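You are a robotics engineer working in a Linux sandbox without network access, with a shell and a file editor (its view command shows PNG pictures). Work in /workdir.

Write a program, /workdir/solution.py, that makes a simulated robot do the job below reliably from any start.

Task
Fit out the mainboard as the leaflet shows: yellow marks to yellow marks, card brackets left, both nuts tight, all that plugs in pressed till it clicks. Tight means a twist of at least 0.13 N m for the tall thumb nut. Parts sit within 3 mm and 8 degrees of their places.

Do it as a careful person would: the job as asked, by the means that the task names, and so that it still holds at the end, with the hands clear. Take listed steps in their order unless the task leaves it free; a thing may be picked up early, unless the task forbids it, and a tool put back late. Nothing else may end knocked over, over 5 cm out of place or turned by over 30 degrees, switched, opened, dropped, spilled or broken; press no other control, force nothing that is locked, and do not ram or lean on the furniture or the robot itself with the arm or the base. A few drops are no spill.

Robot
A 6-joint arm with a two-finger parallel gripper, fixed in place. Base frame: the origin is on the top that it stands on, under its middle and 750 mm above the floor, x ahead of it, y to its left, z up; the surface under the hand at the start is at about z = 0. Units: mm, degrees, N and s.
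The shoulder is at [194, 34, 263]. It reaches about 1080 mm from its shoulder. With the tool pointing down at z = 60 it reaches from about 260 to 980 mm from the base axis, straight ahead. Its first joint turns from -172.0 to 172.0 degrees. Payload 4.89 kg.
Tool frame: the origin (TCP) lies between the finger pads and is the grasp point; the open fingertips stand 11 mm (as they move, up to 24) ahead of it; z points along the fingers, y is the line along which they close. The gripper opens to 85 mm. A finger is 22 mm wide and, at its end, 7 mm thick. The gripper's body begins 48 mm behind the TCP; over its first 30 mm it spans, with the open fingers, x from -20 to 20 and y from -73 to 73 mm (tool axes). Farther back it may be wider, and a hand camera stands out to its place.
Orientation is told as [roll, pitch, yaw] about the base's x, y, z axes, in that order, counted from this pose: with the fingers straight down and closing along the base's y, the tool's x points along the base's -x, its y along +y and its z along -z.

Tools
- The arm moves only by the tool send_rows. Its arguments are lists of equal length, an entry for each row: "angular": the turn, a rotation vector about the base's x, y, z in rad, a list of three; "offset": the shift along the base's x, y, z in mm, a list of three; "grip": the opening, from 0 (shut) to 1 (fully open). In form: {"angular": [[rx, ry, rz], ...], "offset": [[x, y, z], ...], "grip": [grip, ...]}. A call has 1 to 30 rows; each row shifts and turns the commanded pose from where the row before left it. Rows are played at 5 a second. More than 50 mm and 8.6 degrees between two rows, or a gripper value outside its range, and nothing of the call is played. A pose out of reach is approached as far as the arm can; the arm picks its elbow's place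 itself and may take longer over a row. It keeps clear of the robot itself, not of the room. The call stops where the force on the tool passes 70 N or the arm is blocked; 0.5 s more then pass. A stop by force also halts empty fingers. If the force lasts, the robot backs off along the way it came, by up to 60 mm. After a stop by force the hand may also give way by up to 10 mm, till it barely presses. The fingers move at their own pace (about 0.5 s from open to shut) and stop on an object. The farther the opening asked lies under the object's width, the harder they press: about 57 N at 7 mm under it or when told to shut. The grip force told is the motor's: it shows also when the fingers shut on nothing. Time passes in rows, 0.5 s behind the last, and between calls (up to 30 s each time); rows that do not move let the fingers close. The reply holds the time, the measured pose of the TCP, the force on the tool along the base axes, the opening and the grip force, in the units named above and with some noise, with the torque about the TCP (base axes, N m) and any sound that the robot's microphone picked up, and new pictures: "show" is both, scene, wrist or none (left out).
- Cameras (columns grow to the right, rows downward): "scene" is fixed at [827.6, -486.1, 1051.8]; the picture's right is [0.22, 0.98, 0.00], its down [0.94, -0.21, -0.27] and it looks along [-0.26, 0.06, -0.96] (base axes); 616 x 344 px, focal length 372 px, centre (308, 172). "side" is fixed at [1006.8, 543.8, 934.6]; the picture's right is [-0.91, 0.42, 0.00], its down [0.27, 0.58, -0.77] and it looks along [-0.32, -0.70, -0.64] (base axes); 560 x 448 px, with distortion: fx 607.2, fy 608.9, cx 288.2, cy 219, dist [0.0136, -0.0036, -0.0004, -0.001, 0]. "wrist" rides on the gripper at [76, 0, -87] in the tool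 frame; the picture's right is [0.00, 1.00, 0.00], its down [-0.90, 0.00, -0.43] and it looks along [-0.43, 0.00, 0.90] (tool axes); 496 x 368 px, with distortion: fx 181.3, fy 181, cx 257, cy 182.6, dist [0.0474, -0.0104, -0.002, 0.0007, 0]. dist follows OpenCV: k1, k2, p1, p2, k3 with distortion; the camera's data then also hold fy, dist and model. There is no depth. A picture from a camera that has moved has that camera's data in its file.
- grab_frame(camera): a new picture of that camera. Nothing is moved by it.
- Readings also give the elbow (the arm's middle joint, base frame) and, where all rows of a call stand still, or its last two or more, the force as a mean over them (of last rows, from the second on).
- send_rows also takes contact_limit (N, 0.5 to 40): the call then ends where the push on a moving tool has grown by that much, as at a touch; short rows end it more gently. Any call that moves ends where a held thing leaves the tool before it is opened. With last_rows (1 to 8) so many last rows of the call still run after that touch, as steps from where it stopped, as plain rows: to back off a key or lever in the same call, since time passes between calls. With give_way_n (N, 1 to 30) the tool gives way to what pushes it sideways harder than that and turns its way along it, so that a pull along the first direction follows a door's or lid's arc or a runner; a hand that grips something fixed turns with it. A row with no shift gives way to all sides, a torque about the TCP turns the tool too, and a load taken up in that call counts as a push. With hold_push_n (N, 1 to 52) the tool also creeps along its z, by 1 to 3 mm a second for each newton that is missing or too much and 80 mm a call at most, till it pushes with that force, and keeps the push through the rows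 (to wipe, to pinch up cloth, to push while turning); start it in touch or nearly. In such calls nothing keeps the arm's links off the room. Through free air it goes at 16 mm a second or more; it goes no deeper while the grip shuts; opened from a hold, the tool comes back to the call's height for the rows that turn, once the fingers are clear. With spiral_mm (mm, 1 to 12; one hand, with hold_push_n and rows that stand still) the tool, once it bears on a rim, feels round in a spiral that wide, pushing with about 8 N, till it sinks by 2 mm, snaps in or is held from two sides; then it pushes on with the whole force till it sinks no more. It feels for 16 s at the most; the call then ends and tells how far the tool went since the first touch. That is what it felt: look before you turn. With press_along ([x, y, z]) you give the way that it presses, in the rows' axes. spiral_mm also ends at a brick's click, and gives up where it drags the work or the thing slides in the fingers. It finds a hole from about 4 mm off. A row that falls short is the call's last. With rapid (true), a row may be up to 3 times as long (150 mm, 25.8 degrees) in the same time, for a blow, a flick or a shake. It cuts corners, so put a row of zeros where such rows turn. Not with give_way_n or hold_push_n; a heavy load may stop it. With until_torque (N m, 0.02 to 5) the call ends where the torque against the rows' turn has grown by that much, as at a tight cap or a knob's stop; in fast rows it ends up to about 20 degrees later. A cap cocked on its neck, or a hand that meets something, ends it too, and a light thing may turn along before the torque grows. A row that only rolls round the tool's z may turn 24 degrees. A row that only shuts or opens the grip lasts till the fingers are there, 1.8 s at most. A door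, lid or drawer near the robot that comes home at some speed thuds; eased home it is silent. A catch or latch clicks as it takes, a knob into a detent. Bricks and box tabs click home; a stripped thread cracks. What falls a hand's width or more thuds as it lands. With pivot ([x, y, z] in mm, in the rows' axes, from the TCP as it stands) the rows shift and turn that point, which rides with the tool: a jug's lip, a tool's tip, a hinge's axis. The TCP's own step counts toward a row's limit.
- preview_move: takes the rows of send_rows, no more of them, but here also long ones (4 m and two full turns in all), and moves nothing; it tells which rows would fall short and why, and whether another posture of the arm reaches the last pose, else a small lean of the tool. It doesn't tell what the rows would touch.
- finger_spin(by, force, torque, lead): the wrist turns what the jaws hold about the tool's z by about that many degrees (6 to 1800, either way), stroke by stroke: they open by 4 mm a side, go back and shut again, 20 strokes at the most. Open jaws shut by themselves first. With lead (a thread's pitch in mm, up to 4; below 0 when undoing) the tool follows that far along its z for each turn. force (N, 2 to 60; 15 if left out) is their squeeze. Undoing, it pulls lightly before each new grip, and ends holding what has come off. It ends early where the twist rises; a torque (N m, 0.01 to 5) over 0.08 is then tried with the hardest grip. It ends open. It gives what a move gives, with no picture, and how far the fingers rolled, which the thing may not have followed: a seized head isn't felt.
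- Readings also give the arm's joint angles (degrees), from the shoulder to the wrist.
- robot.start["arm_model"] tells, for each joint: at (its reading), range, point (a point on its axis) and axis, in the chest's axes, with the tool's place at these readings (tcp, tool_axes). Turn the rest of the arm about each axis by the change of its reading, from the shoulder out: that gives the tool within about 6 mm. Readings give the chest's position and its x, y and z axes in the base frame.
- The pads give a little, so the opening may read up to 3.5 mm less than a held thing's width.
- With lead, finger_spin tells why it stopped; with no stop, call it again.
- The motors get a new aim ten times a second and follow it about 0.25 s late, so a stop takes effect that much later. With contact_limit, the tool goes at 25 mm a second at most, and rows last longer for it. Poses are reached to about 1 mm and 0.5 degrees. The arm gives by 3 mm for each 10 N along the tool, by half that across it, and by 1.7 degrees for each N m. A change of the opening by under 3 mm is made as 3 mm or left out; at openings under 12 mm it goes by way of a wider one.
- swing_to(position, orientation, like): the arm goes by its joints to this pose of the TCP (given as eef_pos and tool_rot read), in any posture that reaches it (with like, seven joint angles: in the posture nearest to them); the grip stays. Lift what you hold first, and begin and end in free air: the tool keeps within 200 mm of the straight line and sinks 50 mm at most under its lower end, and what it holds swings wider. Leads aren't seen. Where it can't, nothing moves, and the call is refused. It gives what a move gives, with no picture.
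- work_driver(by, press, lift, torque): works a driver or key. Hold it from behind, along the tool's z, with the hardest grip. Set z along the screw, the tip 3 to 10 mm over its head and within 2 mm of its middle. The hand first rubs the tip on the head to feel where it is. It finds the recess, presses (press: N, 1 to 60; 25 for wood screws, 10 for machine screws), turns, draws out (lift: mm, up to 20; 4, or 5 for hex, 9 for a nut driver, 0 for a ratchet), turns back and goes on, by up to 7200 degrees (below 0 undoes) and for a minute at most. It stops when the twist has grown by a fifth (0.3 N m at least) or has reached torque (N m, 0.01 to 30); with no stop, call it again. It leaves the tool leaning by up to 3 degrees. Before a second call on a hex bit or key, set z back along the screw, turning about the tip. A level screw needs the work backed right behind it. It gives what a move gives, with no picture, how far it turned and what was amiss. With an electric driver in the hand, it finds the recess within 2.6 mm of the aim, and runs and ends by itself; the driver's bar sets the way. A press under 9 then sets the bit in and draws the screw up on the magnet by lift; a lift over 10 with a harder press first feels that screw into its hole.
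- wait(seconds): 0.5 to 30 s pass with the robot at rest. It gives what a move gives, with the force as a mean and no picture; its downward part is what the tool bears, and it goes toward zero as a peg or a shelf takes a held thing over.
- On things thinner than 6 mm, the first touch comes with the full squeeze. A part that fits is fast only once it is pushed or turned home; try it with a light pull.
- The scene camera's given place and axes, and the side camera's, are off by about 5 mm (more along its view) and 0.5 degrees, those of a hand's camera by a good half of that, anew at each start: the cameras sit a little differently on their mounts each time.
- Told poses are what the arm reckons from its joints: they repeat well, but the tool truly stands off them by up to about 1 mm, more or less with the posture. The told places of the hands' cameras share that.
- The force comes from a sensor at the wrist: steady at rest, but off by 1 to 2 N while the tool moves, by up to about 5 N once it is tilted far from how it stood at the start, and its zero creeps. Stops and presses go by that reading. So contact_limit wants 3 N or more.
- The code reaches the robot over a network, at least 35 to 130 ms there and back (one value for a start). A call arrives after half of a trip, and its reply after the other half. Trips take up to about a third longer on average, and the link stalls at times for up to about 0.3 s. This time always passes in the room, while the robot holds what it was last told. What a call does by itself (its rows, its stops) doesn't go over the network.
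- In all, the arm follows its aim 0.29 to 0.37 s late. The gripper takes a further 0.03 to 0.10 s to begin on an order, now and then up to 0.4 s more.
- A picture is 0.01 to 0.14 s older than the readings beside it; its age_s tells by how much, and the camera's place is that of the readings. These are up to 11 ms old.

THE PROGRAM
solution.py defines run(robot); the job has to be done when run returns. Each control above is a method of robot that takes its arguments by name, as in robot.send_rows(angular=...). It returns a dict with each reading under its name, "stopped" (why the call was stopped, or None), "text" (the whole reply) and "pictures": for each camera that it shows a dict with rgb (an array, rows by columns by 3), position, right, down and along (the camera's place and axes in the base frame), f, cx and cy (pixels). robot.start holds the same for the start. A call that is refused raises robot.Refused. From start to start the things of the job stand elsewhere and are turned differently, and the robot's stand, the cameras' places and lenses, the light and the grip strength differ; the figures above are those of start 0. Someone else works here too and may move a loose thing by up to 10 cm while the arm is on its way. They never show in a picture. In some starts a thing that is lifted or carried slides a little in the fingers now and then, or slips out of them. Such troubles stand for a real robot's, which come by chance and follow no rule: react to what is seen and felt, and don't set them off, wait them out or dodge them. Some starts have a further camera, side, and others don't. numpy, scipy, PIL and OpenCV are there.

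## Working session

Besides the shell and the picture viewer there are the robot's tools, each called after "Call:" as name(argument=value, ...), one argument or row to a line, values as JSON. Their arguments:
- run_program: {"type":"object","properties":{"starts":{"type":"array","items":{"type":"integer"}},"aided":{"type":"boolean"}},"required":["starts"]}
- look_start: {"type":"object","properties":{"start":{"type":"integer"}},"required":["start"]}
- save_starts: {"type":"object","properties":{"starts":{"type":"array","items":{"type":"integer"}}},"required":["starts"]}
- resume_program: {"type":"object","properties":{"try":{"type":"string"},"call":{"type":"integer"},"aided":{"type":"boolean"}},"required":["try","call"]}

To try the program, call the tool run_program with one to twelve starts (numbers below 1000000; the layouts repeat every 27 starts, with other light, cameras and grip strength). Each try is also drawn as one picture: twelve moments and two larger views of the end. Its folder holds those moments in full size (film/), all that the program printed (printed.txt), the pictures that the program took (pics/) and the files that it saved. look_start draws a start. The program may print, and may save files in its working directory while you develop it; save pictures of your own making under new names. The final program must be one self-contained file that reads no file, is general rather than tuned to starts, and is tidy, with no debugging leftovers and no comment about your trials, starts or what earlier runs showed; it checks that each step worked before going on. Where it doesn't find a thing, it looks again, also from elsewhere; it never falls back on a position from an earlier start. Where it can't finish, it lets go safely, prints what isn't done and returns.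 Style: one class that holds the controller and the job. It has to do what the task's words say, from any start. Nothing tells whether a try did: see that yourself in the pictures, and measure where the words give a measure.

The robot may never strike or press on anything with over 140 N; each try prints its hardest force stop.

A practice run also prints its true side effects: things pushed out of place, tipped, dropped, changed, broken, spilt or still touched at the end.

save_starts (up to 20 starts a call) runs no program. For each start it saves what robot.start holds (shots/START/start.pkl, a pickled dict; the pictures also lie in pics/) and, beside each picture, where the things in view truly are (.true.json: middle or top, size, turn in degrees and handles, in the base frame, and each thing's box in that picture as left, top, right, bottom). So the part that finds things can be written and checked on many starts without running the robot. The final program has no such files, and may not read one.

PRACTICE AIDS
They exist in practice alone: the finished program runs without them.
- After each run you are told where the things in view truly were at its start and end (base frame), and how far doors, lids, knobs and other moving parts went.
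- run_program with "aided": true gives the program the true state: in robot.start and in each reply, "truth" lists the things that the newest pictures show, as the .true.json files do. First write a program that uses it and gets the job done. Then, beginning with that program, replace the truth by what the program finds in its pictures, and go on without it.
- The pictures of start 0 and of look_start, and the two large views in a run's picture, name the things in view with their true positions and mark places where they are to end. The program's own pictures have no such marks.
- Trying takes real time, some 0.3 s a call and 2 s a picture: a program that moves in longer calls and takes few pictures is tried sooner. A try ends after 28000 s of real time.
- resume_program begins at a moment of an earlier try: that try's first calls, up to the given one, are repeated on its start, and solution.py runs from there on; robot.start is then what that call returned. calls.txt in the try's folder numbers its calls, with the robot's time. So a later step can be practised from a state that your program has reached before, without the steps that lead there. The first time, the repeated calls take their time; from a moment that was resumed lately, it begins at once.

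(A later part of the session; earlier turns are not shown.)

Call:
run_program(
  starts=[270,271,273,275,276,282,285,286,288,290,292,294],
  aided=false,
)

```text
start 270: the program ran to its end; ended at 2334 s after 626 calls; force stops 0; side effects: none; picture: runs/029_start270/film.png
truly, at the start (base frame, mm): mainboard middle [497.0, -402.0, 28.0], turned 90.0 degrees; processor middle [610.0, -732.0, 26.0], turned 180.0 degrees; socket frame middle [611.0, -673.0, 27.0], turned 90.0 degrees; heat sink middle [701.0, -481.0, 22.0], turned -161.0 degrees; spacer middle [584.0, -241.0, 13.0], turned -38.0 degrees; spacer middle [722.0, -227.0, 13.0], turned -156.0 degrees; memory stick middle [454.0, -159.0, 32.0], turned 90.0 degrees; memory stick middle [454.0, -121.0, 32.0], turned 90.0 degrees; memory stick middle [454.0, -83.0, 32.0], turned 90.0 degrees; memory stick middle [455.0, -45.0, 32.0], turned 90.0 degrees; graphics card middle [395.0, -702.0, 52.0], turned 90.0 degrees; sound card middle [451.0, -715.0, 52.0], turned 90.0 degrees; network card middle [506.0, -735.0, 52.0], turned 90.0 degrees; beeper middle [435.0, 14.0, 14.0], turned 97.0 degrees; power switch middle [514.0, 26.0, 13.0], turned -71.0 degrees; boot stick middle [589.0, -88.0, 36.0], turned 90.0 degrees
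truly, at the end (base frame, mm): mainboard middle [497.0, -403.0, 28.0], turned 89.0 degrees; processor middle [441.0, -402.0, 28.0], turned 90.0 degrees; socket frame middle [441.0, -403.0, 26.0], turned 90.0 degrees; heat sink middle [440.0, -403.0, 46.0], turned -90.0 degrees; spacer middle [493.0, -402.0, 29.0], turned -98.0 degrees; spacer middle [389.0, -401.0, 29.0], turned -35.0 degrees; memory stick middle [449.0, -460.0, 41.0], turned 90.0 degrees; memory stick middle [448.0, -486.0, 41.0], turned 90.0 degrees; memory stick middle [450.0, -344.0, 41.0], turned 89.0 degrees; memory stick middle [450.0, -318.0, 41.0], turned 89.0 degrees; graphics card middle [543.0, -447.0, 61.0], turned 89.0 degrees; sound card middle [582.0, -460.0, 61.0], turned 89.0 degrees; network card middle [609.0, -480.0, 61.0], turned 89.0 degrees; beeper middle [602.0, -332.0, 33.0], turned -88.0 degrees; power switch middle [602.0, -300.0, 34.0], turned 90.0 degrees; boot stick middle [556.0, -297.0, 45.0], turned 89.0 degrees
The processor is fitted.
The spacer is fitted.
The spacer is fitted.
The socket frame is fitted.
The heat sink is fitted.
The thumb nut is fitted.
The thumb nut is fitted.
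The fan is fitted.
The memory stick is fitted.
The memory stick is fitted.
The memory stick is fitted.
The memory stick is fitted.
The coin cell is fitted.
The chipset cooler is fitted.
The boot stick is fitted.
Setback with the power switch: stopped in row 22: the held thing left the tool; the commanded pose is now the measured one.
The power switch is fitted.
The beeper is fitted.
The graphics card is fitted.
The sound card is fitted.
The network card is fitted.
The fan has come off.
Setback with the fan: it was not found.
Setback with the fan: it was not found.
Setback with the fan: it was not found.
Stopped, as the fan could not be fitted: it was not found. Not done: fan.

start 271: the program ran to its end; ended at 4391 s after 1164 calls; force stops 0; side effects: none; picture: runs/029_start271/film.png
truly, at the start (base frame, mm): mainboard middle [545.0, -363.0, 28.0], turned -92.0 degrees; processor middle [661.0, -729.0, 26.0], turned -180.0 degrees; socket frame middle [661.0, -670.0, 27.0], turned 90.0 degrees; heat sink middle [731.0, -490.0, 22.0], turned -180.0 degrees; spacer middle [713.0, -296.0, 13.0], turned 120.0 degrees; spacer middle [767.0, -256.0, 13.0], turned -151.0 degrees; memory stick middle [501.0, -157.0, 32.0], turned 90.0 degrees; memory stick middle [501.0, -119.0, 32.0], turned 90.0 degrees; memory stick middle [501.0, -81.0, 32.0], turned 90.0 degrees; memory stick middle [501.0, -43.0, 32.0], turned 90.0 degrees; graphics card middle [446.0, -701.0, 52.0], turned 90.0 degrees; sound card middle [502.0, -713.0, 52.0], turned 90.0 degrees; network card middle [557.0, -733.0, 52.0], turned 90.0 degrees; beeper middle [684.0, 8.0, 13.0], turned 121.0 degrees; power switch middle [575.0, 79.0, 11.0], turned -134.0 degrees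; boot stick middle [636.0, -85.0, 36.0], turned 90.0 degrees
truly, at the end (base frame, mm): mainboard middle [545.0, -363.0, 28.0], turned -92.0 degrees; processor middle [601.0, -365.0, 28.0], turned -92.0 degrees; socket frame middle [602.0, -364.0, 26.0], turned -93.0 degrees; heat sink middle [602.0, -366.0, 46.0], turned -92.0 degrees; spacer middle [550.0, -363.0, 29.0], turned 29.0 degrees; spacer middle [654.0, -368.0, 29.0], turned 118.0 degrees; memory stick middle [596.0, -307.0, 41.0], turned -92.0 degrees; memory stick middle [596.0, -281.0, 41.0], turned -93.0 degrees; memory stick middle [591.0, -423.0, 41.0], turned -92.0 degrees; memory stick middle [590.0, -449.0, 41.0], turned -92.0 degrees; graphics card middle [501.0, -317.0, 61.0], turned -92.0 degrees; sound card middle [463.0, -303.0, 61.0], turned -92.0 degrees; network card middle [435.0, -282.0, 61.0], turned -92.0 degrees; beeper middle [439.0, -431.0, 34.0], turned -92.0 degrees; power switch middle [437.0, -462.0, 34.0], turned -92.0 degrees; boot stick middle [483.0, -466.0, 45.0], turned -91.0 degrees
The processor is fitted.
The spacer is fitted.
The spacer is fitted.
The socket frame is fitted.
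The heat sink is fitted.
The thumb nut is fitted.
The thumb nut is fitted.
The fan is fitted.
The memory stick is fitted.
The memory stick is fitted.
The memory stick is fitted.
The memory stick is fitted.
The coin cell is fitted.
The chipset cooler is fitted.
Setback with the boot stick: it is not home.
The boot stick is fitted.
The power switch is fitted.
The beeper is fitted.
The graphics card is fitted.
The sound card is fitted.
The network card is fitted.
The fan has come off.
Setback with the fan: it was not found.
Setback with the fan: it was not found.
Setback with the fan: no place to look from.
Setback with the fan: no place to look from.
Setback with the fan: no place to look from.
Setback with the fan: no place to look from.
Setback with the fan: no place to look from.
Setback with the fan: no place to look from.
Setback with the fan: no place to look from.
Setback with the fan: no place to look from.
Setback with the fan: no place to look from.
Setback with the fan: no place to look from.
Setback with the fan: no place to look from.
Setback with the fan: no place to look from.
Setback with the fan: no place to look from.
Setback with the fan: no place to look from.
Setback with the fan: no place to look from.
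Setback with the fan: no place to look from.
Setback with the fan: no place to look from.
Setback with the fan: no place to look from.
Setback with the fan: no place to look from.
Setback with the fan: no place to look from.
Setback with the fan: no place to look from.
Setback with the fan: no place to look from.
Stopped, as the fan could not be fitted: no place to look from. Not done: fan.

start 273: the program ran to its end; ended at 1812 s after 462 calls; force stops 0; side effects: none; picture: runs/029_start273/film.png
truly, at the start (base frame, mm): mainboard middle [586.0, -429.0, 28.0], turned -91.0 degrees; processor middle [711.0, -729.0, 26.0], turned -180.0 degrees; socket frame middle [711.0, -670.0, 27.0], turned 90.0 degrees; heat sink middle [781.0, -490.0, 22.0], turned -180.0 degrees; spacer middle [523.0, -208.0, 13.0], turned -156.0 degrees; spacer middle [800.0, -282.0, 13.0], turned -42.0 degrees; memory stick middle [551.0, -157.0, 32.0], turned 90.0 degrees; memory stick middle [551.0, -119.0, 32.0], turned 90.0 degrees; memory stick middle [551.0, -81.0, 32.0], turned 90.0 degrees; memory stick middle [551.0, -43.0, 32.0], turned 90.0 degrees; graphics card middle [496.0, -701.0, 52.0], turned 90.0 degrees; sound card middle [552.0, -713.0, 52.0], turned 90.0 degrees; network card middle [607.0, -733.0, 52.0], turned 90.0 degrees; beeper middle [778.0, 26.0, 13.0], turned 154.0 degrees; power switch middle [767.0, -53.0, 13.0], turned 118.0 degrees; boot stick middle [686.0, -85.0, 36.0], turned 90.0 degrees
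truly, at the end (base frame, mm): mainboard middle [587.0, -429.0, 28.0], turned -91.0 degrees; processor middle [643.0, -430.0, 28.0], turned -91.0 degrees; socket frame middle [643.0, -430.0, 26.0], turned -91.0 degrees; heat sink middle [643.0, -430.0, 46.0], turned -92.0 degrees; spacer middle [591.0, -429.0, 29.0], turned 112.0 degrees; spacer middle [694.0, -431.0, 29.0], turned -134.0 degrees; memory stick middle [636.0, -372.0, 41.0], turned -91.0 degrees; memory stick middle [636.0, -346.0, 41.0], turned -91.0 degrees; memory stick middle [634.0, -488.0, 42.0], turned -91.0 degrees; memory stick middle [633.0, -514.0, 41.0], turned -91.0 degrees; graphics card middle [542.0, -384.0, 61.0], turned -91.0 degrees; sound card middle [503.0, -371.0, 61.0], turned -91.0 degrees; network card middle [475.0, -350.0, 61.0], turned -91.0 degrees; beeper middle [481.0, -499.0, 33.0], turned 88.0 degrees; power switch middle [481.0, -531.0, 34.0], turned -91.0 degrees; boot stick middle [527.0, -534.0, 45.0], turned -91.0 degrees
The processor is fitted.
The spacer is fitted.
The spacer is fitted.
The socket frame is fitted.
The heat sink is fitted.
The thumb nut is fitted.
The thumb nut is fitted.
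The fan is fitted.
The memory stick is fitted.
The memory stick is fitted.
The memory stick is fitted.
The memory stick is fitted.
The coin cell is fitted.
The chipset cooler is fitted.
The boot stick is fitted.
The power switch is fitted.
The beeper is fitted.
The graphics card is fitted.
The sound card is fitted.
The network card is fitted.
The mainboard is fitted out.

start 275: the simulator could not run this start; take another

start 276: the program ran to its end; ended at 1836 s after 497 calls; force stops 0; side effects: none; picture: runs/029_start276/film.png
truly, at the start (base frame, mm): mainboard middle [546.0, -400.0, 28.0], turned 90.0 degrees; processor middle [661.0, -729.0, 26.0], turned -180.0 degrees; socket frame middle [661.0, -670.0, 27.0], turned 90.0 degrees; heat sink middle [731.0, -490.0, 22.0], turned -180.0 degrees; spacer middle [392.0, -191.0, 13.0], turned 153.0 degrees; spacer middle [646.0, -231.0, 13.0], turned -70.0 degrees; memory stick middle [501.0, -157.0, 32.0], turned 90.0 degrees; memory stick middle [501.0, -119.0, 32.0], turned 90.0 degrees; memory stick middle [501.0, -81.0, 32.0], turned 90.0 degrees; memory stick middle [501.0, -43.0, 32.0], turned 90.0 degrees; graphics card middle [446.0, -701.0, 52.0], turned 90.0 degrees; sound card middle [502.0, -713.0, 52.0], turned 90.0 degrees; network card middle [557.0, -733.0, 52.0], turned 90.0 degrees; beeper middle [390.0, -98.0, 13.0], turned 138.0 degrees; power switch middle [671.0, -128.0, 13.0], turned 173.0 degrees; boot stick middle [636.0, -85.0, 36.0], turned 90.0 degrees
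truly, at the end (base frame, mm): mainboard middle [546.0, -400.0, 28.0], turned 90.0 degrees; processor middle [490.0, -400.0, 28.0], turned 90.0 degrees; socket frame middle [490.0, -401.0, 26.0], turned 90.0 degrees; heat sink middle [490.0, -399.0, 46.0], turned 90.0 degrees; spacer middle [438.0, -400.0, 29.0], turned 153.0 degrees; spacer middle [542.0, -400.0, 29.0], turned 176.0 degrees; memory stick middle [498.0, -458.0, 41.0], turned 90.0 degrees; memory stick middle [498.0, -484.0, 42.0], turned 90.0 degrees; memory stick middle [498.0, -342.0, 41.0], turned 90.0 degrees; memory stick middle [498.0, -316.0, 41.0], turned 90.0 degrees; graphics card middle [592.0, -444.0, 61.0], turned 90.0 degrees; sound card middle [631.0, -456.0, 61.0], turned 89.0 degrees; network card middle [659.0, -476.0, 61.0], turned 90.0 degrees; beeper middle [650.0, -328.0, 33.0], turned 88.0 degrees; power switch middle [650.0, -296.0, 34.0], turned -90.0 degrees; boot stick middle [604.0, -294.0, 45.0], turned 90.0 degrees
The processor is fitted.
Setback with the spacer: stopped in row 25: the held thing left the tool; the commanded pose is now the measured one.
The spacer is fitted.
The spacer is fitted.
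The socket frame is fitted.
The heat sink is fitted.
The thumb nut is fitted.
The thumb nut is fitted.
The fan is fitted.
Setback with the memory stick: stopped in row 6: the held thing left the tool; the commanded pose is now the measured one.
The memory stick is fitted.
The memory stick is fitted.
The memory stick is fitted.
The memory stick is fitted.
The coin cell is fitted.
Setback with the chipset cooler: stopped in row 3: the held thing left the tool; the commanded pose is now the measured one.
The chipset cooler is fitted.
The boot stick is fitted.
The power switch is fitted.
The beeper is fitted.
The graphics card is fitted.
The sound card is fitted.
The network card is fitted.
The mainboard is fitted out.

start 282: the program did not end by itself; ended at 68 s after 24 calls; force stops 0; side effects: none; picture: runs/029_start282/film.png
truly, at the start (base frame, mm): mainboard middle [486.0, -411.0, 28.0], turned -92.0 degrees; processor middle [611.0, -779.0, 26.0], turned -180.0 degrees; socket frame middle [611.0, -720.0, 27.0], turned 90.0 degrees; heat sink middle [681.0, -540.0, 22.0], turned -180.0 degrees; spacer middle [693.0, -293.0, 21.0], turned 71.0 degrees; spacer middle [733.0, -444.0, 13.0], turned 66.0 degrees; memory stick middle [451.0, -207.0, 32.0], turned 90.0 degrees; memory stick middle [451.0, -169.0, 32.0], turned 90.0 degrees; memory stick middle [451.0, -131.0, 32.0], turned 90.0 degrees; memory stick middle [451.0, -93.0, 32.0], turned 90.0 degrees; graphics card middle [396.0, -751.0, 52.0], turned 90.0 degrees; sound card middle [452.0, -763.0, 52.0], turned 90.0 degrees; network card middle [507.0, -783.0, 52.0], turned 90.0 degrees; beeper middle [651.0, -105.0, 13.0], turned 58.0 degrees; power switch middle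 [631.0, -62.0, 13.0], turned 86.0 degrees; boot stick middle [586.0, -135.0, 36.0], turned 90.0 degrees
truly, at the end (base frame, mm): mainboard middle [486.0, -411.0, 28.0], turned -92.0 degrees; processor middle [611.0, -779.0, 26.0], turned -180.0 degrees; socket frame middle [611.0, -720.0, 27.0], turned 90.0 degrees; heat sink middle [681.0, -540.0, 22.0], turned -180.0 degrees; spacer middle [693.0, -293.0, 21.0], turned 71.0 degrees; spacer middle [733.0, -444.0, 13.0], turned 66.0 degrees; memory stick middle [451.0, -207.0, 32.0], turned 90.0 degrees; memory stick middle [451.0, -169.0, 32.0], turned 90.0 degrees; memory stick middle [451.0, -131.0, 32.0], turned 90.0 degrees; memory stick middle [451.0, -93.0, 32.0], turned 90.0 degrees; graphics card middle [396.0, -751.0, 52.0], turned 90.0 degrees; sound card middle [452.0, -763.0, 52.0], turned 90.0 degrees; network card middle [507.0, -783.0, 52.0], turned 90.0 degrees; beeper middle [651.0, -105.0, 13.0], turned 58.0 degrees; power switch middle [631.0, -62.0, 13.0], turned 86.0 degrees; boot stick middle [586.0, -135.0, 36.0], turned 90.0 degrees

start 285: the program ran to its end; ended at 1789 s after 445 calls; force stops 0; side effects: none; picture: runs/029_start285/film.png
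truly, at the start (base frame, mm): mainboard middle [596.0, -355.0, 28.0], turned 90.0 degrees; processor middle [709.0, -685.0, 26.0], turned 180.0 degrees; socket frame middle [710.0, -626.0, 27.0], turned 90.0 degrees; heat sink middle [781.0, -446.0, 22.0], turned 180.0 degrees; spacer middle [467.0, -170.0, 13.0], turned 180.0 degrees; spacer middle [831.0, -316.0, 13.0], turned -76.0 degrees; memory stick middle [552.0, -112.0, 32.0], turned 90.0 degrees; memory stick middle [552.0, -74.0, 32.0], turned 90.0 degrees; memory stick middle [553.0, -36.0, 32.0], turned 90.0 degrees; memory stick middle [553.0, 2.0, 32.0], turned 90.0 degrees; graphics card middle [494.0, -655.0, 52.0], turned 90.0 degrees; sound card middle [550.0, -668.0, 52.0], turned 90.0 degrees; network card middle [605.0, -688.0, 52.0], turned 90.0 degrees; beeper middle [693.0, 17.0, 13.0], turned -178.0 degrees; power switch middle [807.0, 20.0, 13.0], turned -172.0 degrees; boot stick middle [688.0, -41.0, 36.0], turned 90.0 degrees
truly, at the end (base frame, mm): mainboard middle [596.0, -355.0, 28.0], turned 89.0 degrees; processor middle [540.0, -355.0, 28.0], turned 90.0 degrees; socket frame middle [540.0, -355.0, 26.0], turned 90.0 degrees; heat sink middle [540.0, -354.0, 46.0], turned 90.0 degrees; spacer middle [488.0, -354.0, 29.0], turned 148.0 degrees; spacer middle [592.0, -355.0, 29.0], turned -137.0 degrees; memory stick middle [548.0, -413.0, 41.0], turned 90.0 degrees; memory stick middle [547.0, -439.0, 41.0], turned 90.0 degrees; memory stick middle [549.0, -297.0, 42.0], turned 90.0 degrees; memory stick middle [549.0, -271.0, 41.0], turned 90.0 degrees; graphics card middle [642.0, -399.0, 61.0], turned 89.0 degrees; sound card middle [681.0, -412.0, 61.0], turned 89.0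 degrees; network card middle [708.0, -432.0, 61.0], turned 89.0 degrees; beeper middle [701.0, -284.0, 33.0], turned 93.0 degrees; power switch middle [701.0, -252.0, 34.0], turned 90.0 degrees; boot stick middle [655.0, -250.0, 45.0], turned 89.0 degrees
The processor is fitted.
The spacer is fitted.
The spacer is fitted.
The socket frame is fitted.
The heat sink is fitted.
The thumb nut is fitted.
The thumb nut is fitted.
The fan is fitted.
The memory stick is fitted.
The memory stick is fitted.
The memory stick is fitted.
The memory stick is fitted.
The coin cell is fitted.
The chipset cooler is fitted.
The boot stick is fitted.
Setback with the power switch: it is not where it was.
The power switch is fitted.
The beeper is fitted.
The graphics card is fitted.
The sound card is fitted.
The network card is fitted.
The mainboard is fitted out.

start 286: the program ran to its end; ended at 1759 s after 446 calls; force stops 0; side effects: none; picture: runs/029_start286/film.png
truly, at the start (base frame, mm): mainboard middle [596.0, -400.0, 28.0], turned 90.0 degrees; processor middle [711.0, -729.0, 26.0], turned -180.0 degrees; socket frame middle [711.0, -670.0, 27.0], turned 90.0 degrees; heat sink middle [781.0, -490.0, 22.0], turned -180.0 degrees; spacer middle [832.0, -208.0, 13.0], turned -91.0 degrees; spacer middle [830.0, -293.0, 13.0], turned 88.0 degrees; memory stick middle [551.0, -157.0, 32.0], turned 90.0 degrees; memory stick middle [551.0, -119.0, 32.0], turned 90.0 degrees; memory stick middle [551.0, -81.0, 32.0], turned 90.0 degrees; memory stick middle [551.0, -43.0, 32.0], turned 90.0 degrees; graphics card middle [496.0, -701.0, 52.0], turned 90.0 degrees; sound card middle [552.0, -713.0, 52.0], turned 90.0 degrees; network card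 middle [607.0, -733.0, 52.0], turned 90.0 degrees; beeper middle [570.0, 55.0, 13.0], turned 139.0 degrees; power switch middle [818.0, -153.0, 13.0], turned 87.0 degrees; boot stick middle [686.0, -85.0, 36.0], turned 90.0 degrees
truly, at the end (base frame, mm): mainboard middle [596.0, -400.0, 28.0], turned 90.0 degrees; processor middle [541.0, -400.0, 28.0], turned 90.0 degrees; socket frame middle [540.0, -401.0, 26.0], turned -90.0 degrees; heat sink middle [541.0, -400.0, 46.0], turned 90.0 degrees; spacer middle [593.0, -400.0, 29.0], turned -3.0 degrees; spacer middle [488.0, -400.0, 29.0], turned -121.0 degrees; memory stick middle [548.0, -458.0, 41.0], turned 90.0 degrees; memory stick middle [549.0, -484.0, 42.0], turned 90.0 degrees; memory stick middle [548.0, -342.0, 41.0], turned 90.0 degrees; memory stick middle [549.0, -316.0, 41.0], turned 90.0 degrees; graphics card middle [642.0, -444.0, 61.0], turned 90.0 degrees; sound card middle [681.0, -456.0, 61.0], turned 89.0 degrees; network card middle [709.0, -476.0, 61.0], turned 90.0 degrees; beeper middle [700.0, -328.0, 33.0], turned 93.0 degrees; power switch middle [701.0, -296.0, 34.0], turned 90.0 degrees; boot stick middle [654.0, -294.0, 45.0], turned 90.0 degrees
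The processor is fitted.
The spacer is fitted.
The spacer is fitted.
The socket frame is fitted.
The heat sink is fitted.
The thumb nut is fitted.
The thumb nut is fitted.
The fan is fitted.
The memory stick is fitted.
The memory stick is fitted.
The memory stick is fitted.
The memory stick is fitted.
The coin cell is fitted.
The chipset cooler is fitted.
The boot stick is fitted.
The power switch is fitted.
The beeper is fitted.
The graphics card is fitted.
The sound card is fitted.
The network card is fitted.
The mainboard is fitted out.

start 288: the program ran to its end; ended at 2029 s after 505 calls; force stops 0; side effects: none; picture: runs/029_start288/film.png
truly, at the start (base frame, mm): mainboard middle [596.0, -400.0, 28.0], turned 90.0 degrees; processor middle [711.0, -729.0, 26.0], turned -180.0 degrees; socket frame middle [711.0, -670.0, 27.0], turned 90.0 degrees; heat sink middle [781.0, -490.0, 22.0], turned -180.0 degrees; spacer middle [658.0, -242.0, 13.0], turned 3.0 degrees; spacer middle [751.0, -267.0, 13.0], turned 180.0 degrees; memory stick middle [551.0, -157.0, 32.0], turned 90.0 degrees; memory stick middle [551.0, -119.0, 32.0], turned 90.0 degrees; memory stick middle [551.0, -81.0, 32.0], turned 90.0 degrees; memory stick middle [551.0, -43.0, 32.0], turned 90.0 degrees; graphics card middle [496.0, -701.0, 52.0], turned 90.0 degrees; sound card middle [552.0, -713.0, 52.0], turned 90.0 degrees; network card middle [607.0, -733.0, 52.0], turned 90.0 degrees; beeper middle [781.0, 31.0, 13.0], turned -100.0 degrees; power switch middle [729.0, -86.0, 13.0], turned -75.0 degrees; boot stick middle [686.0, -85.0, 36.0], turned 90.0 degrees
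truly, at the end (base frame, mm): mainboard middle [596.0, -400.0, 28.0], turned 90.0 degrees; processor middle [540.0, -400.0, 28.0], turned 90.0 degrees; socket frame middle [541.0, -400.0, 26.0], turned 0.0 degrees; heat sink middle [540.0, -401.0, 46.0], turned -90.0 degrees; spacer middle [592.0, -400.0, 29.0], turned -57.0 degrees; spacer middle [488.0, -400.0, 29.0], turned 150.0 degrees; memory stick middle [548.0, -458.0, 41.0], turned 90.0 degrees; memory stick middle [548.0, -484.0, 41.0], turned 90.0 degrees; memory stick middle [548.0, -342.0, 41.0], turned 90.0 degrees; memory stick middle [548.0, -316.0, 41.0], turned 90.0 degrees; graphics card middle [642.0, -444.0, 61.0], turned 90.0 degrees; sound card middle [681.0, -456.0, 61.0], turned 90.0 degrees; network card middle [709.0, -476.0, 61.0], turned 90.0 degrees; beeper middle [700.0, -328.0, 33.0], turned 91.0 degrees; power switch middle [700.0, -296.0, 34.0], turned 90.0 degrees; boot stick middle [655.0, -294.0, 45.0], turned 90.0 degrees
The processor is fitted.
The spacer is fitted.
The spacer is fitted.
Setback with the socket frame: stopped in row 23: the held thing left the tool; the commanded pose is now the measured one.
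Setback with the socket frame: the grip has the wrong width.
The socket frame is fitted.
Setback with the heat sink: stopped in row 3: the held thing left the tool; the commanded pose is now the measured one.
The heat sink is fitted.
The thumb nut is fitted.
Setback with the thumb nut: the fingers met something.
The thumb nut is fitted.
The fan is fitted.
The memory stick is fitted.
The memory stick is fitted.
The memory stick is fitted.
The memory stick is fitted.
The coin cell is fitted.
The chipset cooler is fitted.
Setback with the boot stick: stopped in row 6: the held thing left the tool; the commanded pose is now the measured one.
The boot stick is fitted.
The power switch is fitted.
The beeper is fitted.
The graphics card is fitted.
The sound card is fitted.
The network card is fitted.
The mainboard is fitted out.

start 290: the program ran to its end; ended at 2041 s after 508 calls; force stops 0; side effects: none; picture: runs/029_start290/film.png
truly, at the start (base frame, mm): mainboard middle [546.0, -400.0, 28.0], turned 90.0 degrees; processor middle [661.0, -729.0, 26.0], turned -180.0 degrees; socket frame middle [661.0, -670.0, 27.0], turned 90.0 degrees; heat sink middle [731.0, -490.0, 22.0], turned -180.0 degrees; spacer middle [460.0, -241.0, 13.0], turned -9.0 degrees; spacer middle [419.0, -213.0, 13.0], turned 176.0 degrees; memory stick middle [501.0, -157.0, 32.0], turned 90.0 degrees; memory stick middle [501.0, -119.0, 32.0], turned 90.0 degrees; memory stick middle [501.0, -81.0, 32.0], turned 90.0 degrees; memory stick middle [501.0, -43.0, 32.0], turned 90.0 degrees; graphics card middle [446.0, -701.0, 52.0], turned 90.0 degrees; sound card middle [502.0, -713.0, 52.0], turned 90.0 degrees; network card middle [557.0, -733.0,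 52.0], turned 90.0 degrees; beeper middle [607.0, -64.0, 16.0], turned 170.0 degrees; power switch middle [584.0, 52.0, 13.0], turned 151.0 degrees; boot stick middle [636.0, -85.0, 36.0], turned 90.0 degrees
truly, at the end (base frame, mm): mainboard middle [546.0, -400.0, 28.0], turned 90.0 degrees; processor middle [491.0, -400.0, 28.0], turned 90.0 degrees; socket frame middle [491.0, -399.0, 26.0], turned 90.0 degrees; heat sink middle [491.0, -400.0, 46.0], turned 90.0 degrees; spacer middle [542.0, -400.0, 29.0], turned 80.0 degrees; spacer middle [439.0, -399.0, 29.0], turned 148.0 degrees; memory stick middle [498.0, -458.0, 41.0], turned 90.0 degrees; memory stick middle [498.0, -484.0, 41.0], turned 90.0 degrees; memory stick middle [498.0, -342.0, 41.0], turned 90.0 degrees; memory stick middle [499.0, -315.0, 42.0], turned 90.0 degrees; graphics card middle [592.0, -444.0, 61.0], turned 90.0 degrees; sound card middle [631.0, -456.0, 61.0], turned 90.0 degrees; network card middle [659.0, -477.0, 61.0], turned 90.0 degrees; beeper middle [650.0, -328.0, 33.0], turned 86.0 degrees; power switch middle [650.0, -296.0, 34.0], turned -90.0 degrees; boot stick middle [605.0, -294.0, 45.0], turned 90.0 degrees
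The processor is fitted.
The spacer is fitted.
The spacer is fitted.
The socket frame is fitted.
The heat sink is fitted.
The thumb nut is fitted.
The thumb nut is fitted.
The fan is fitted.
The memory stick is fitted.
The memory stick is fitted.
Setback with the memory stick: stopped in row 3: the held thing left the tool; the commanded pose is now the measured one.
The memory stick is fitted.
The memory stick is fitted.
The coin cell is fitted.
The chipset cooler is fitted.
The boot stick is fitted.
Setback with the power switch: it is not where it was.
The power switch is fitted.
The beeper is fitted.
The graphics card is fitted.
The sound card is fitted.
The network card is fitted.
The mainboard is fitted out.

start 292: the program ran to its end; ended at 2178 s after 527 calls; force stops 0; side effects: none; picture: runs/029_start292/film.png
truly, at the start (base frame, mm): mainboard middle [546.0, -350.0, 28.0], turned 90.0 degrees; processor middle [661.0, -679.0, 26.0], turned -180.0 degrees; socket frame middle [661.0, -620.0, 27.0], turned 90.0 degrees; heat sink middle [731.0, -440.0, 22.0], turned -180.0 degrees; spacer middle [494.0, -156.0, 13.0], turned -165.0 degrees; spacer middle [693.0, -145.0, 13.0], turned 158.0 degrees; memory stick middle [501.0, -107.0, 32.0], turned 90.0 degrees; memory stick middle [501.0, -69.0, 32.0], turned 90.0 degrees; memory stick middle [501.0, -31.0, 32.0], turned 90.0 degrees; memory stick middle [501.0, 7.0, 32.0], turned 90.0 degrees; graphics card middle [446.0, -651.0, 52.0], turned 90.0 degrees; sound card middle [502.0, -663.0, 52.0], turned 90.0 degrees; network card middle [557.0, -683.0, 52.0], turned 90.0 degrees; beeper middle [615.0, 93.0, 14.0], turned 97.0 degrees; power switch middle [732.0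, 30.0, 13.0], turned 128.0 degrees; boot stick middle [636.0, -35.0, 36.0], turned 90.0 degrees
truly, at the end (base frame, mm): mainboard middle [545.0, -350.0, 28.0], turned 90.0 degrees; processor middle [489.0, -350.0, 28.0], turned 90.0 degrees; socket frame middle [489.0, -349.0, 26.0], turned 90.0 degrees; heat sink middle [489.0, -350.0, 46.0], turned 90.0 degrees; spacer middle [541.0, -350.0, 29.0], turned -44.0 degrees; spacer middle [437.0, -350.0, 29.0], turned -50.0 degrees; memory stick middle [497.0, -408.0, 41.0], turned 90.0 degrees; memory stick middle [497.0, -434.0, 42.0], turned 90.0 degrees; memory stick middle [498.0, -292.0, 41.0], turned 90.0 degrees; memory stick middle [498.0, -265.0, 41.0], turned 90.0 degrees; graphics card middle [591.0, -394.0, 61.0], turned 90.0 degrees; sound card middle [630.0, -407.0, 61.0], turned 90.0 degrees; network card middle [658.0, -427.0, 61.0], turned 90.0 degrees; beeper middle [650.0, -278.0, 33.0], turned 87.0 degrees; power switch middle [650.0, -246.0, 34.0], turned 90.0 degrees; boot stick middle [604.0, -244.0, 45.0], turned 90.0 degrees
The processor is fitted.
The spacer is fitted.
The spacer is fitted.
The socket frame is fitted.
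The heat sink is fitted.
The thumb nut is fitted.
The thumb nut is fitted.
The fan is fitted.
The memory stick is fitted.
The memory stick is fitted.
The memory stick is fitted.
Setback with the memory stick: stopped in row 13: the held thing left the tool; the commanded pose is now the measured one.
Setback with the memory stick: the grip has the wrong width.
Setback with the memory stick: the grip has the wrong width.
The memory stick is fitted.
The coin cell is fitted.
The chipset cooler is fitted.
The boot stick is fitted.
The power switch is fitted.
The beeper is fitted.
The graphics card is fitted.
The sound card is fitted.
The network card is fitted.
The mainboard is fitted out.

start 294: the program ran to its end; ended at 1937 s after 550 calls; force stops 0; side effects: none; picture: runs/029_start294/film.png
truly, at the start (base frame, mm): mainboard middle [596.0, -350.0, 28.0], turned 90.0 degrees; processor middle [711.0, -679.0, 26.0], turned -180.0 degrees; socket frame middle [711.0, -620.0, 27.0], turned 90.0 degrees; heat sink middle [781.0, -440.0, 22.0], turned -180.0 degrees; spacer middle [569.0, -175.0, 13.0], turned 96.0 degrees; spacer middle [808.0, -144.0, 13.0], turned -100.0 degrees; memory stick middle [551.0, -107.0, 32.0], turned 90.0 degrees; memory stick middle [551.0, -69.0, 32.0], turned 90.0 degrees; memory stick middle [551.0, -31.0, 32.0], turned 90.0 degrees; memory stick middle [551.0, 7.0, 32.0], turned 90.0 degrees; graphics card middle [496.0, -651.0, 52.0], turned 90.0 degrees; sound card middle [552.0, -663.0, 52.0], turned 90.0 degrees; network card middle [607.0, -683.0, 52.0], turned 90.0 degrees; beeper middle [782.0, 22.0, 14.0], turned 64.0 degrees; power switch middle [494.0, 87.0, 13.0], turned -41.0 degrees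; boot stick middle [686.0, -35.0, 36.0], turned 90.0 degrees
truly, at the end (base frame, mm): mainboard middle [597.0, -350.0, 28.0], turned 90.0 degrees; processor middle [541.0, -350.0, 28.0], turned 90.0 degrees; socket frame middle [541.0, -351.0, 26.0], turned 90.0 degrees; heat sink middle [541.0, -350.0, 46.0], turned 90.0 degrees; spacer middle [593.0, -350.0, 29.0], turned 35.0 degrees; spacer middle [489.0, -350.0, 29.0], turned 80.0 degrees; memory stick middle [549.0, -408.0, 41.0], turned 90.0 degrees; memory stick middle [549.0, -434.0, 41.0], turned 90.0 degrees; memory stick middle [549.0, -292.0, 41.0], turned 90.0 degrees; memory stick middle [549.0, -266.0, 41.0], turned 90.0 degrees; graphics card middle [643.0, -394.0, 61.0], turned 90.0 degrees; sound card middle [682.0, -407.0, 61.0], turned 90.0 degrees; network card middle [710.0, -427.0, 61.0], turned 90.0 degrees; beeper middle [701.0, -278.0, 33.0], turned -94.0 degrees; power switch middle [701.0, -246.0, 34.0], turned -90.0 degrees; boot stick middle [655.0, -245.0, 45.0], turned 90.0 degrees
The processor is fitted.
The spacer is fitted.
The spacer is fitted.
The socket frame is fitted.
The heat sink is fitted.
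The thumb nut is fitted.
The thumb nut is fitted.
The fan is fitted.
The memory stick is fitted.
The memory stick is fitted.
The memory stick is fitted.
The memory stick is fitted.
The coin cell is fitted.
Setback with the chipset cooler: stopped in row 5: the held thing left the tool; the commanded pose is now the measured one.
The chipset cooler is fitted.
Setback with the boot stick: it is not home.
The boot stick is fitted.
Setback with the power switch: stopped in row 8: the held thing left the tool; the commanded pose is now the measured one.
Setback with the power switch: stopped in row 19: the held thing left the tool; the commanded pose is now the measured one.
The power switch is fitted.
The beeper is fitted.
The graphics card is fitted.
The sound card is fitted.
The network card is fitted.
The mainboard is fitted out.
```

```bash
cd /workdir; ls runs | tail -15; cat runs/029_start282/printed.txt | tail -20; echo ----; cat runs/029_start270/printed.txt | tail -40; echo ----; cat runs/029_start271/printed.txt | tail -40
```

```text
026_start240
027_start240
028_start240
029_start270
029_start271
029_start273
029_start275
029_start276
029_start282
029_start285
029_start286
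029_start288
029_start290
029_start292
029_start294
----
The processor is fitted.
The spacer is fitted.
The spacer is fitted.
The socket frame is fitted.
The heat sink is fitted.
The thumb nut is fitted.
The thumb nut is fitted.
The fan is fitted.
The memory stick is fitted.
The memory stick is fitted.
The memory stick is fitted.
The memory stick is fitted.
The coin cell is fitted.
The chipset cooler is fitted.
The boot stick is fitted.
Setback with the power switch: stopped in row 22: the held thing left the tool; the commanded pose is now the measured one.
The power switch is fitted.
The beeper is fitted.
The graphics card is fitted.
The sound card is fitted.
The network card is fitted.
The fan has come off.
Setback with the fan: it was not found.
Setback with the fan: it was not found.
Setback with the fan: it was not found.
Stopped, as the fan could not be fitted: it was not found. Not done: fan.
----
The fan is fitted.
The memory stick is fitted.
The memory stick is fitted.
The memory stick is fitted.
The memory stick is fitted.
The coin cell is fitted.
The chipset cooler is fitted.
Setback with the boot stick: it is not home.
The boot stick is fitted.
The power switch is fitted.
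The beeper is fitted.
The graphics card is fitted.
The sound card is fitted.
The network card is fitted.
The fan has come off.
Setback with the fan: it was not found.
Setback with the fan: it was not found.
Setback with the fan: no place to look from.
Setback with the fan: no place to look from.
Setback with the fan: no place to look from.
Setback with the fan: no place to look from.
Setback with the fan: no place to look from.
Setback with the fan: no place to look from.
Setback with the fan: no place to look from.
Setback with the fan: no place to look from.
Setback with the fan: no place to look from.
Setback with the fan: no place to look from.
Setback with the fan: no place to look from.
Setback with the fan: no place to look from.
Setback with the fan: no place to look from.
Setback with the fan: no place to look from.
Setback with the fan: no place to look from.
Setback with the fan: no place to look from.
Setback with the fan: no place to look from.
Setback with the fan: no place to look from.
Setback with the fan: no place to look from.
Setback with the fan: no place to look from.
Setback with the fan: no place to look from.
Setback with the fan: no place to look from.
Stopped, as the fan could not be fitted: no place to look from. Not done: fan.
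```

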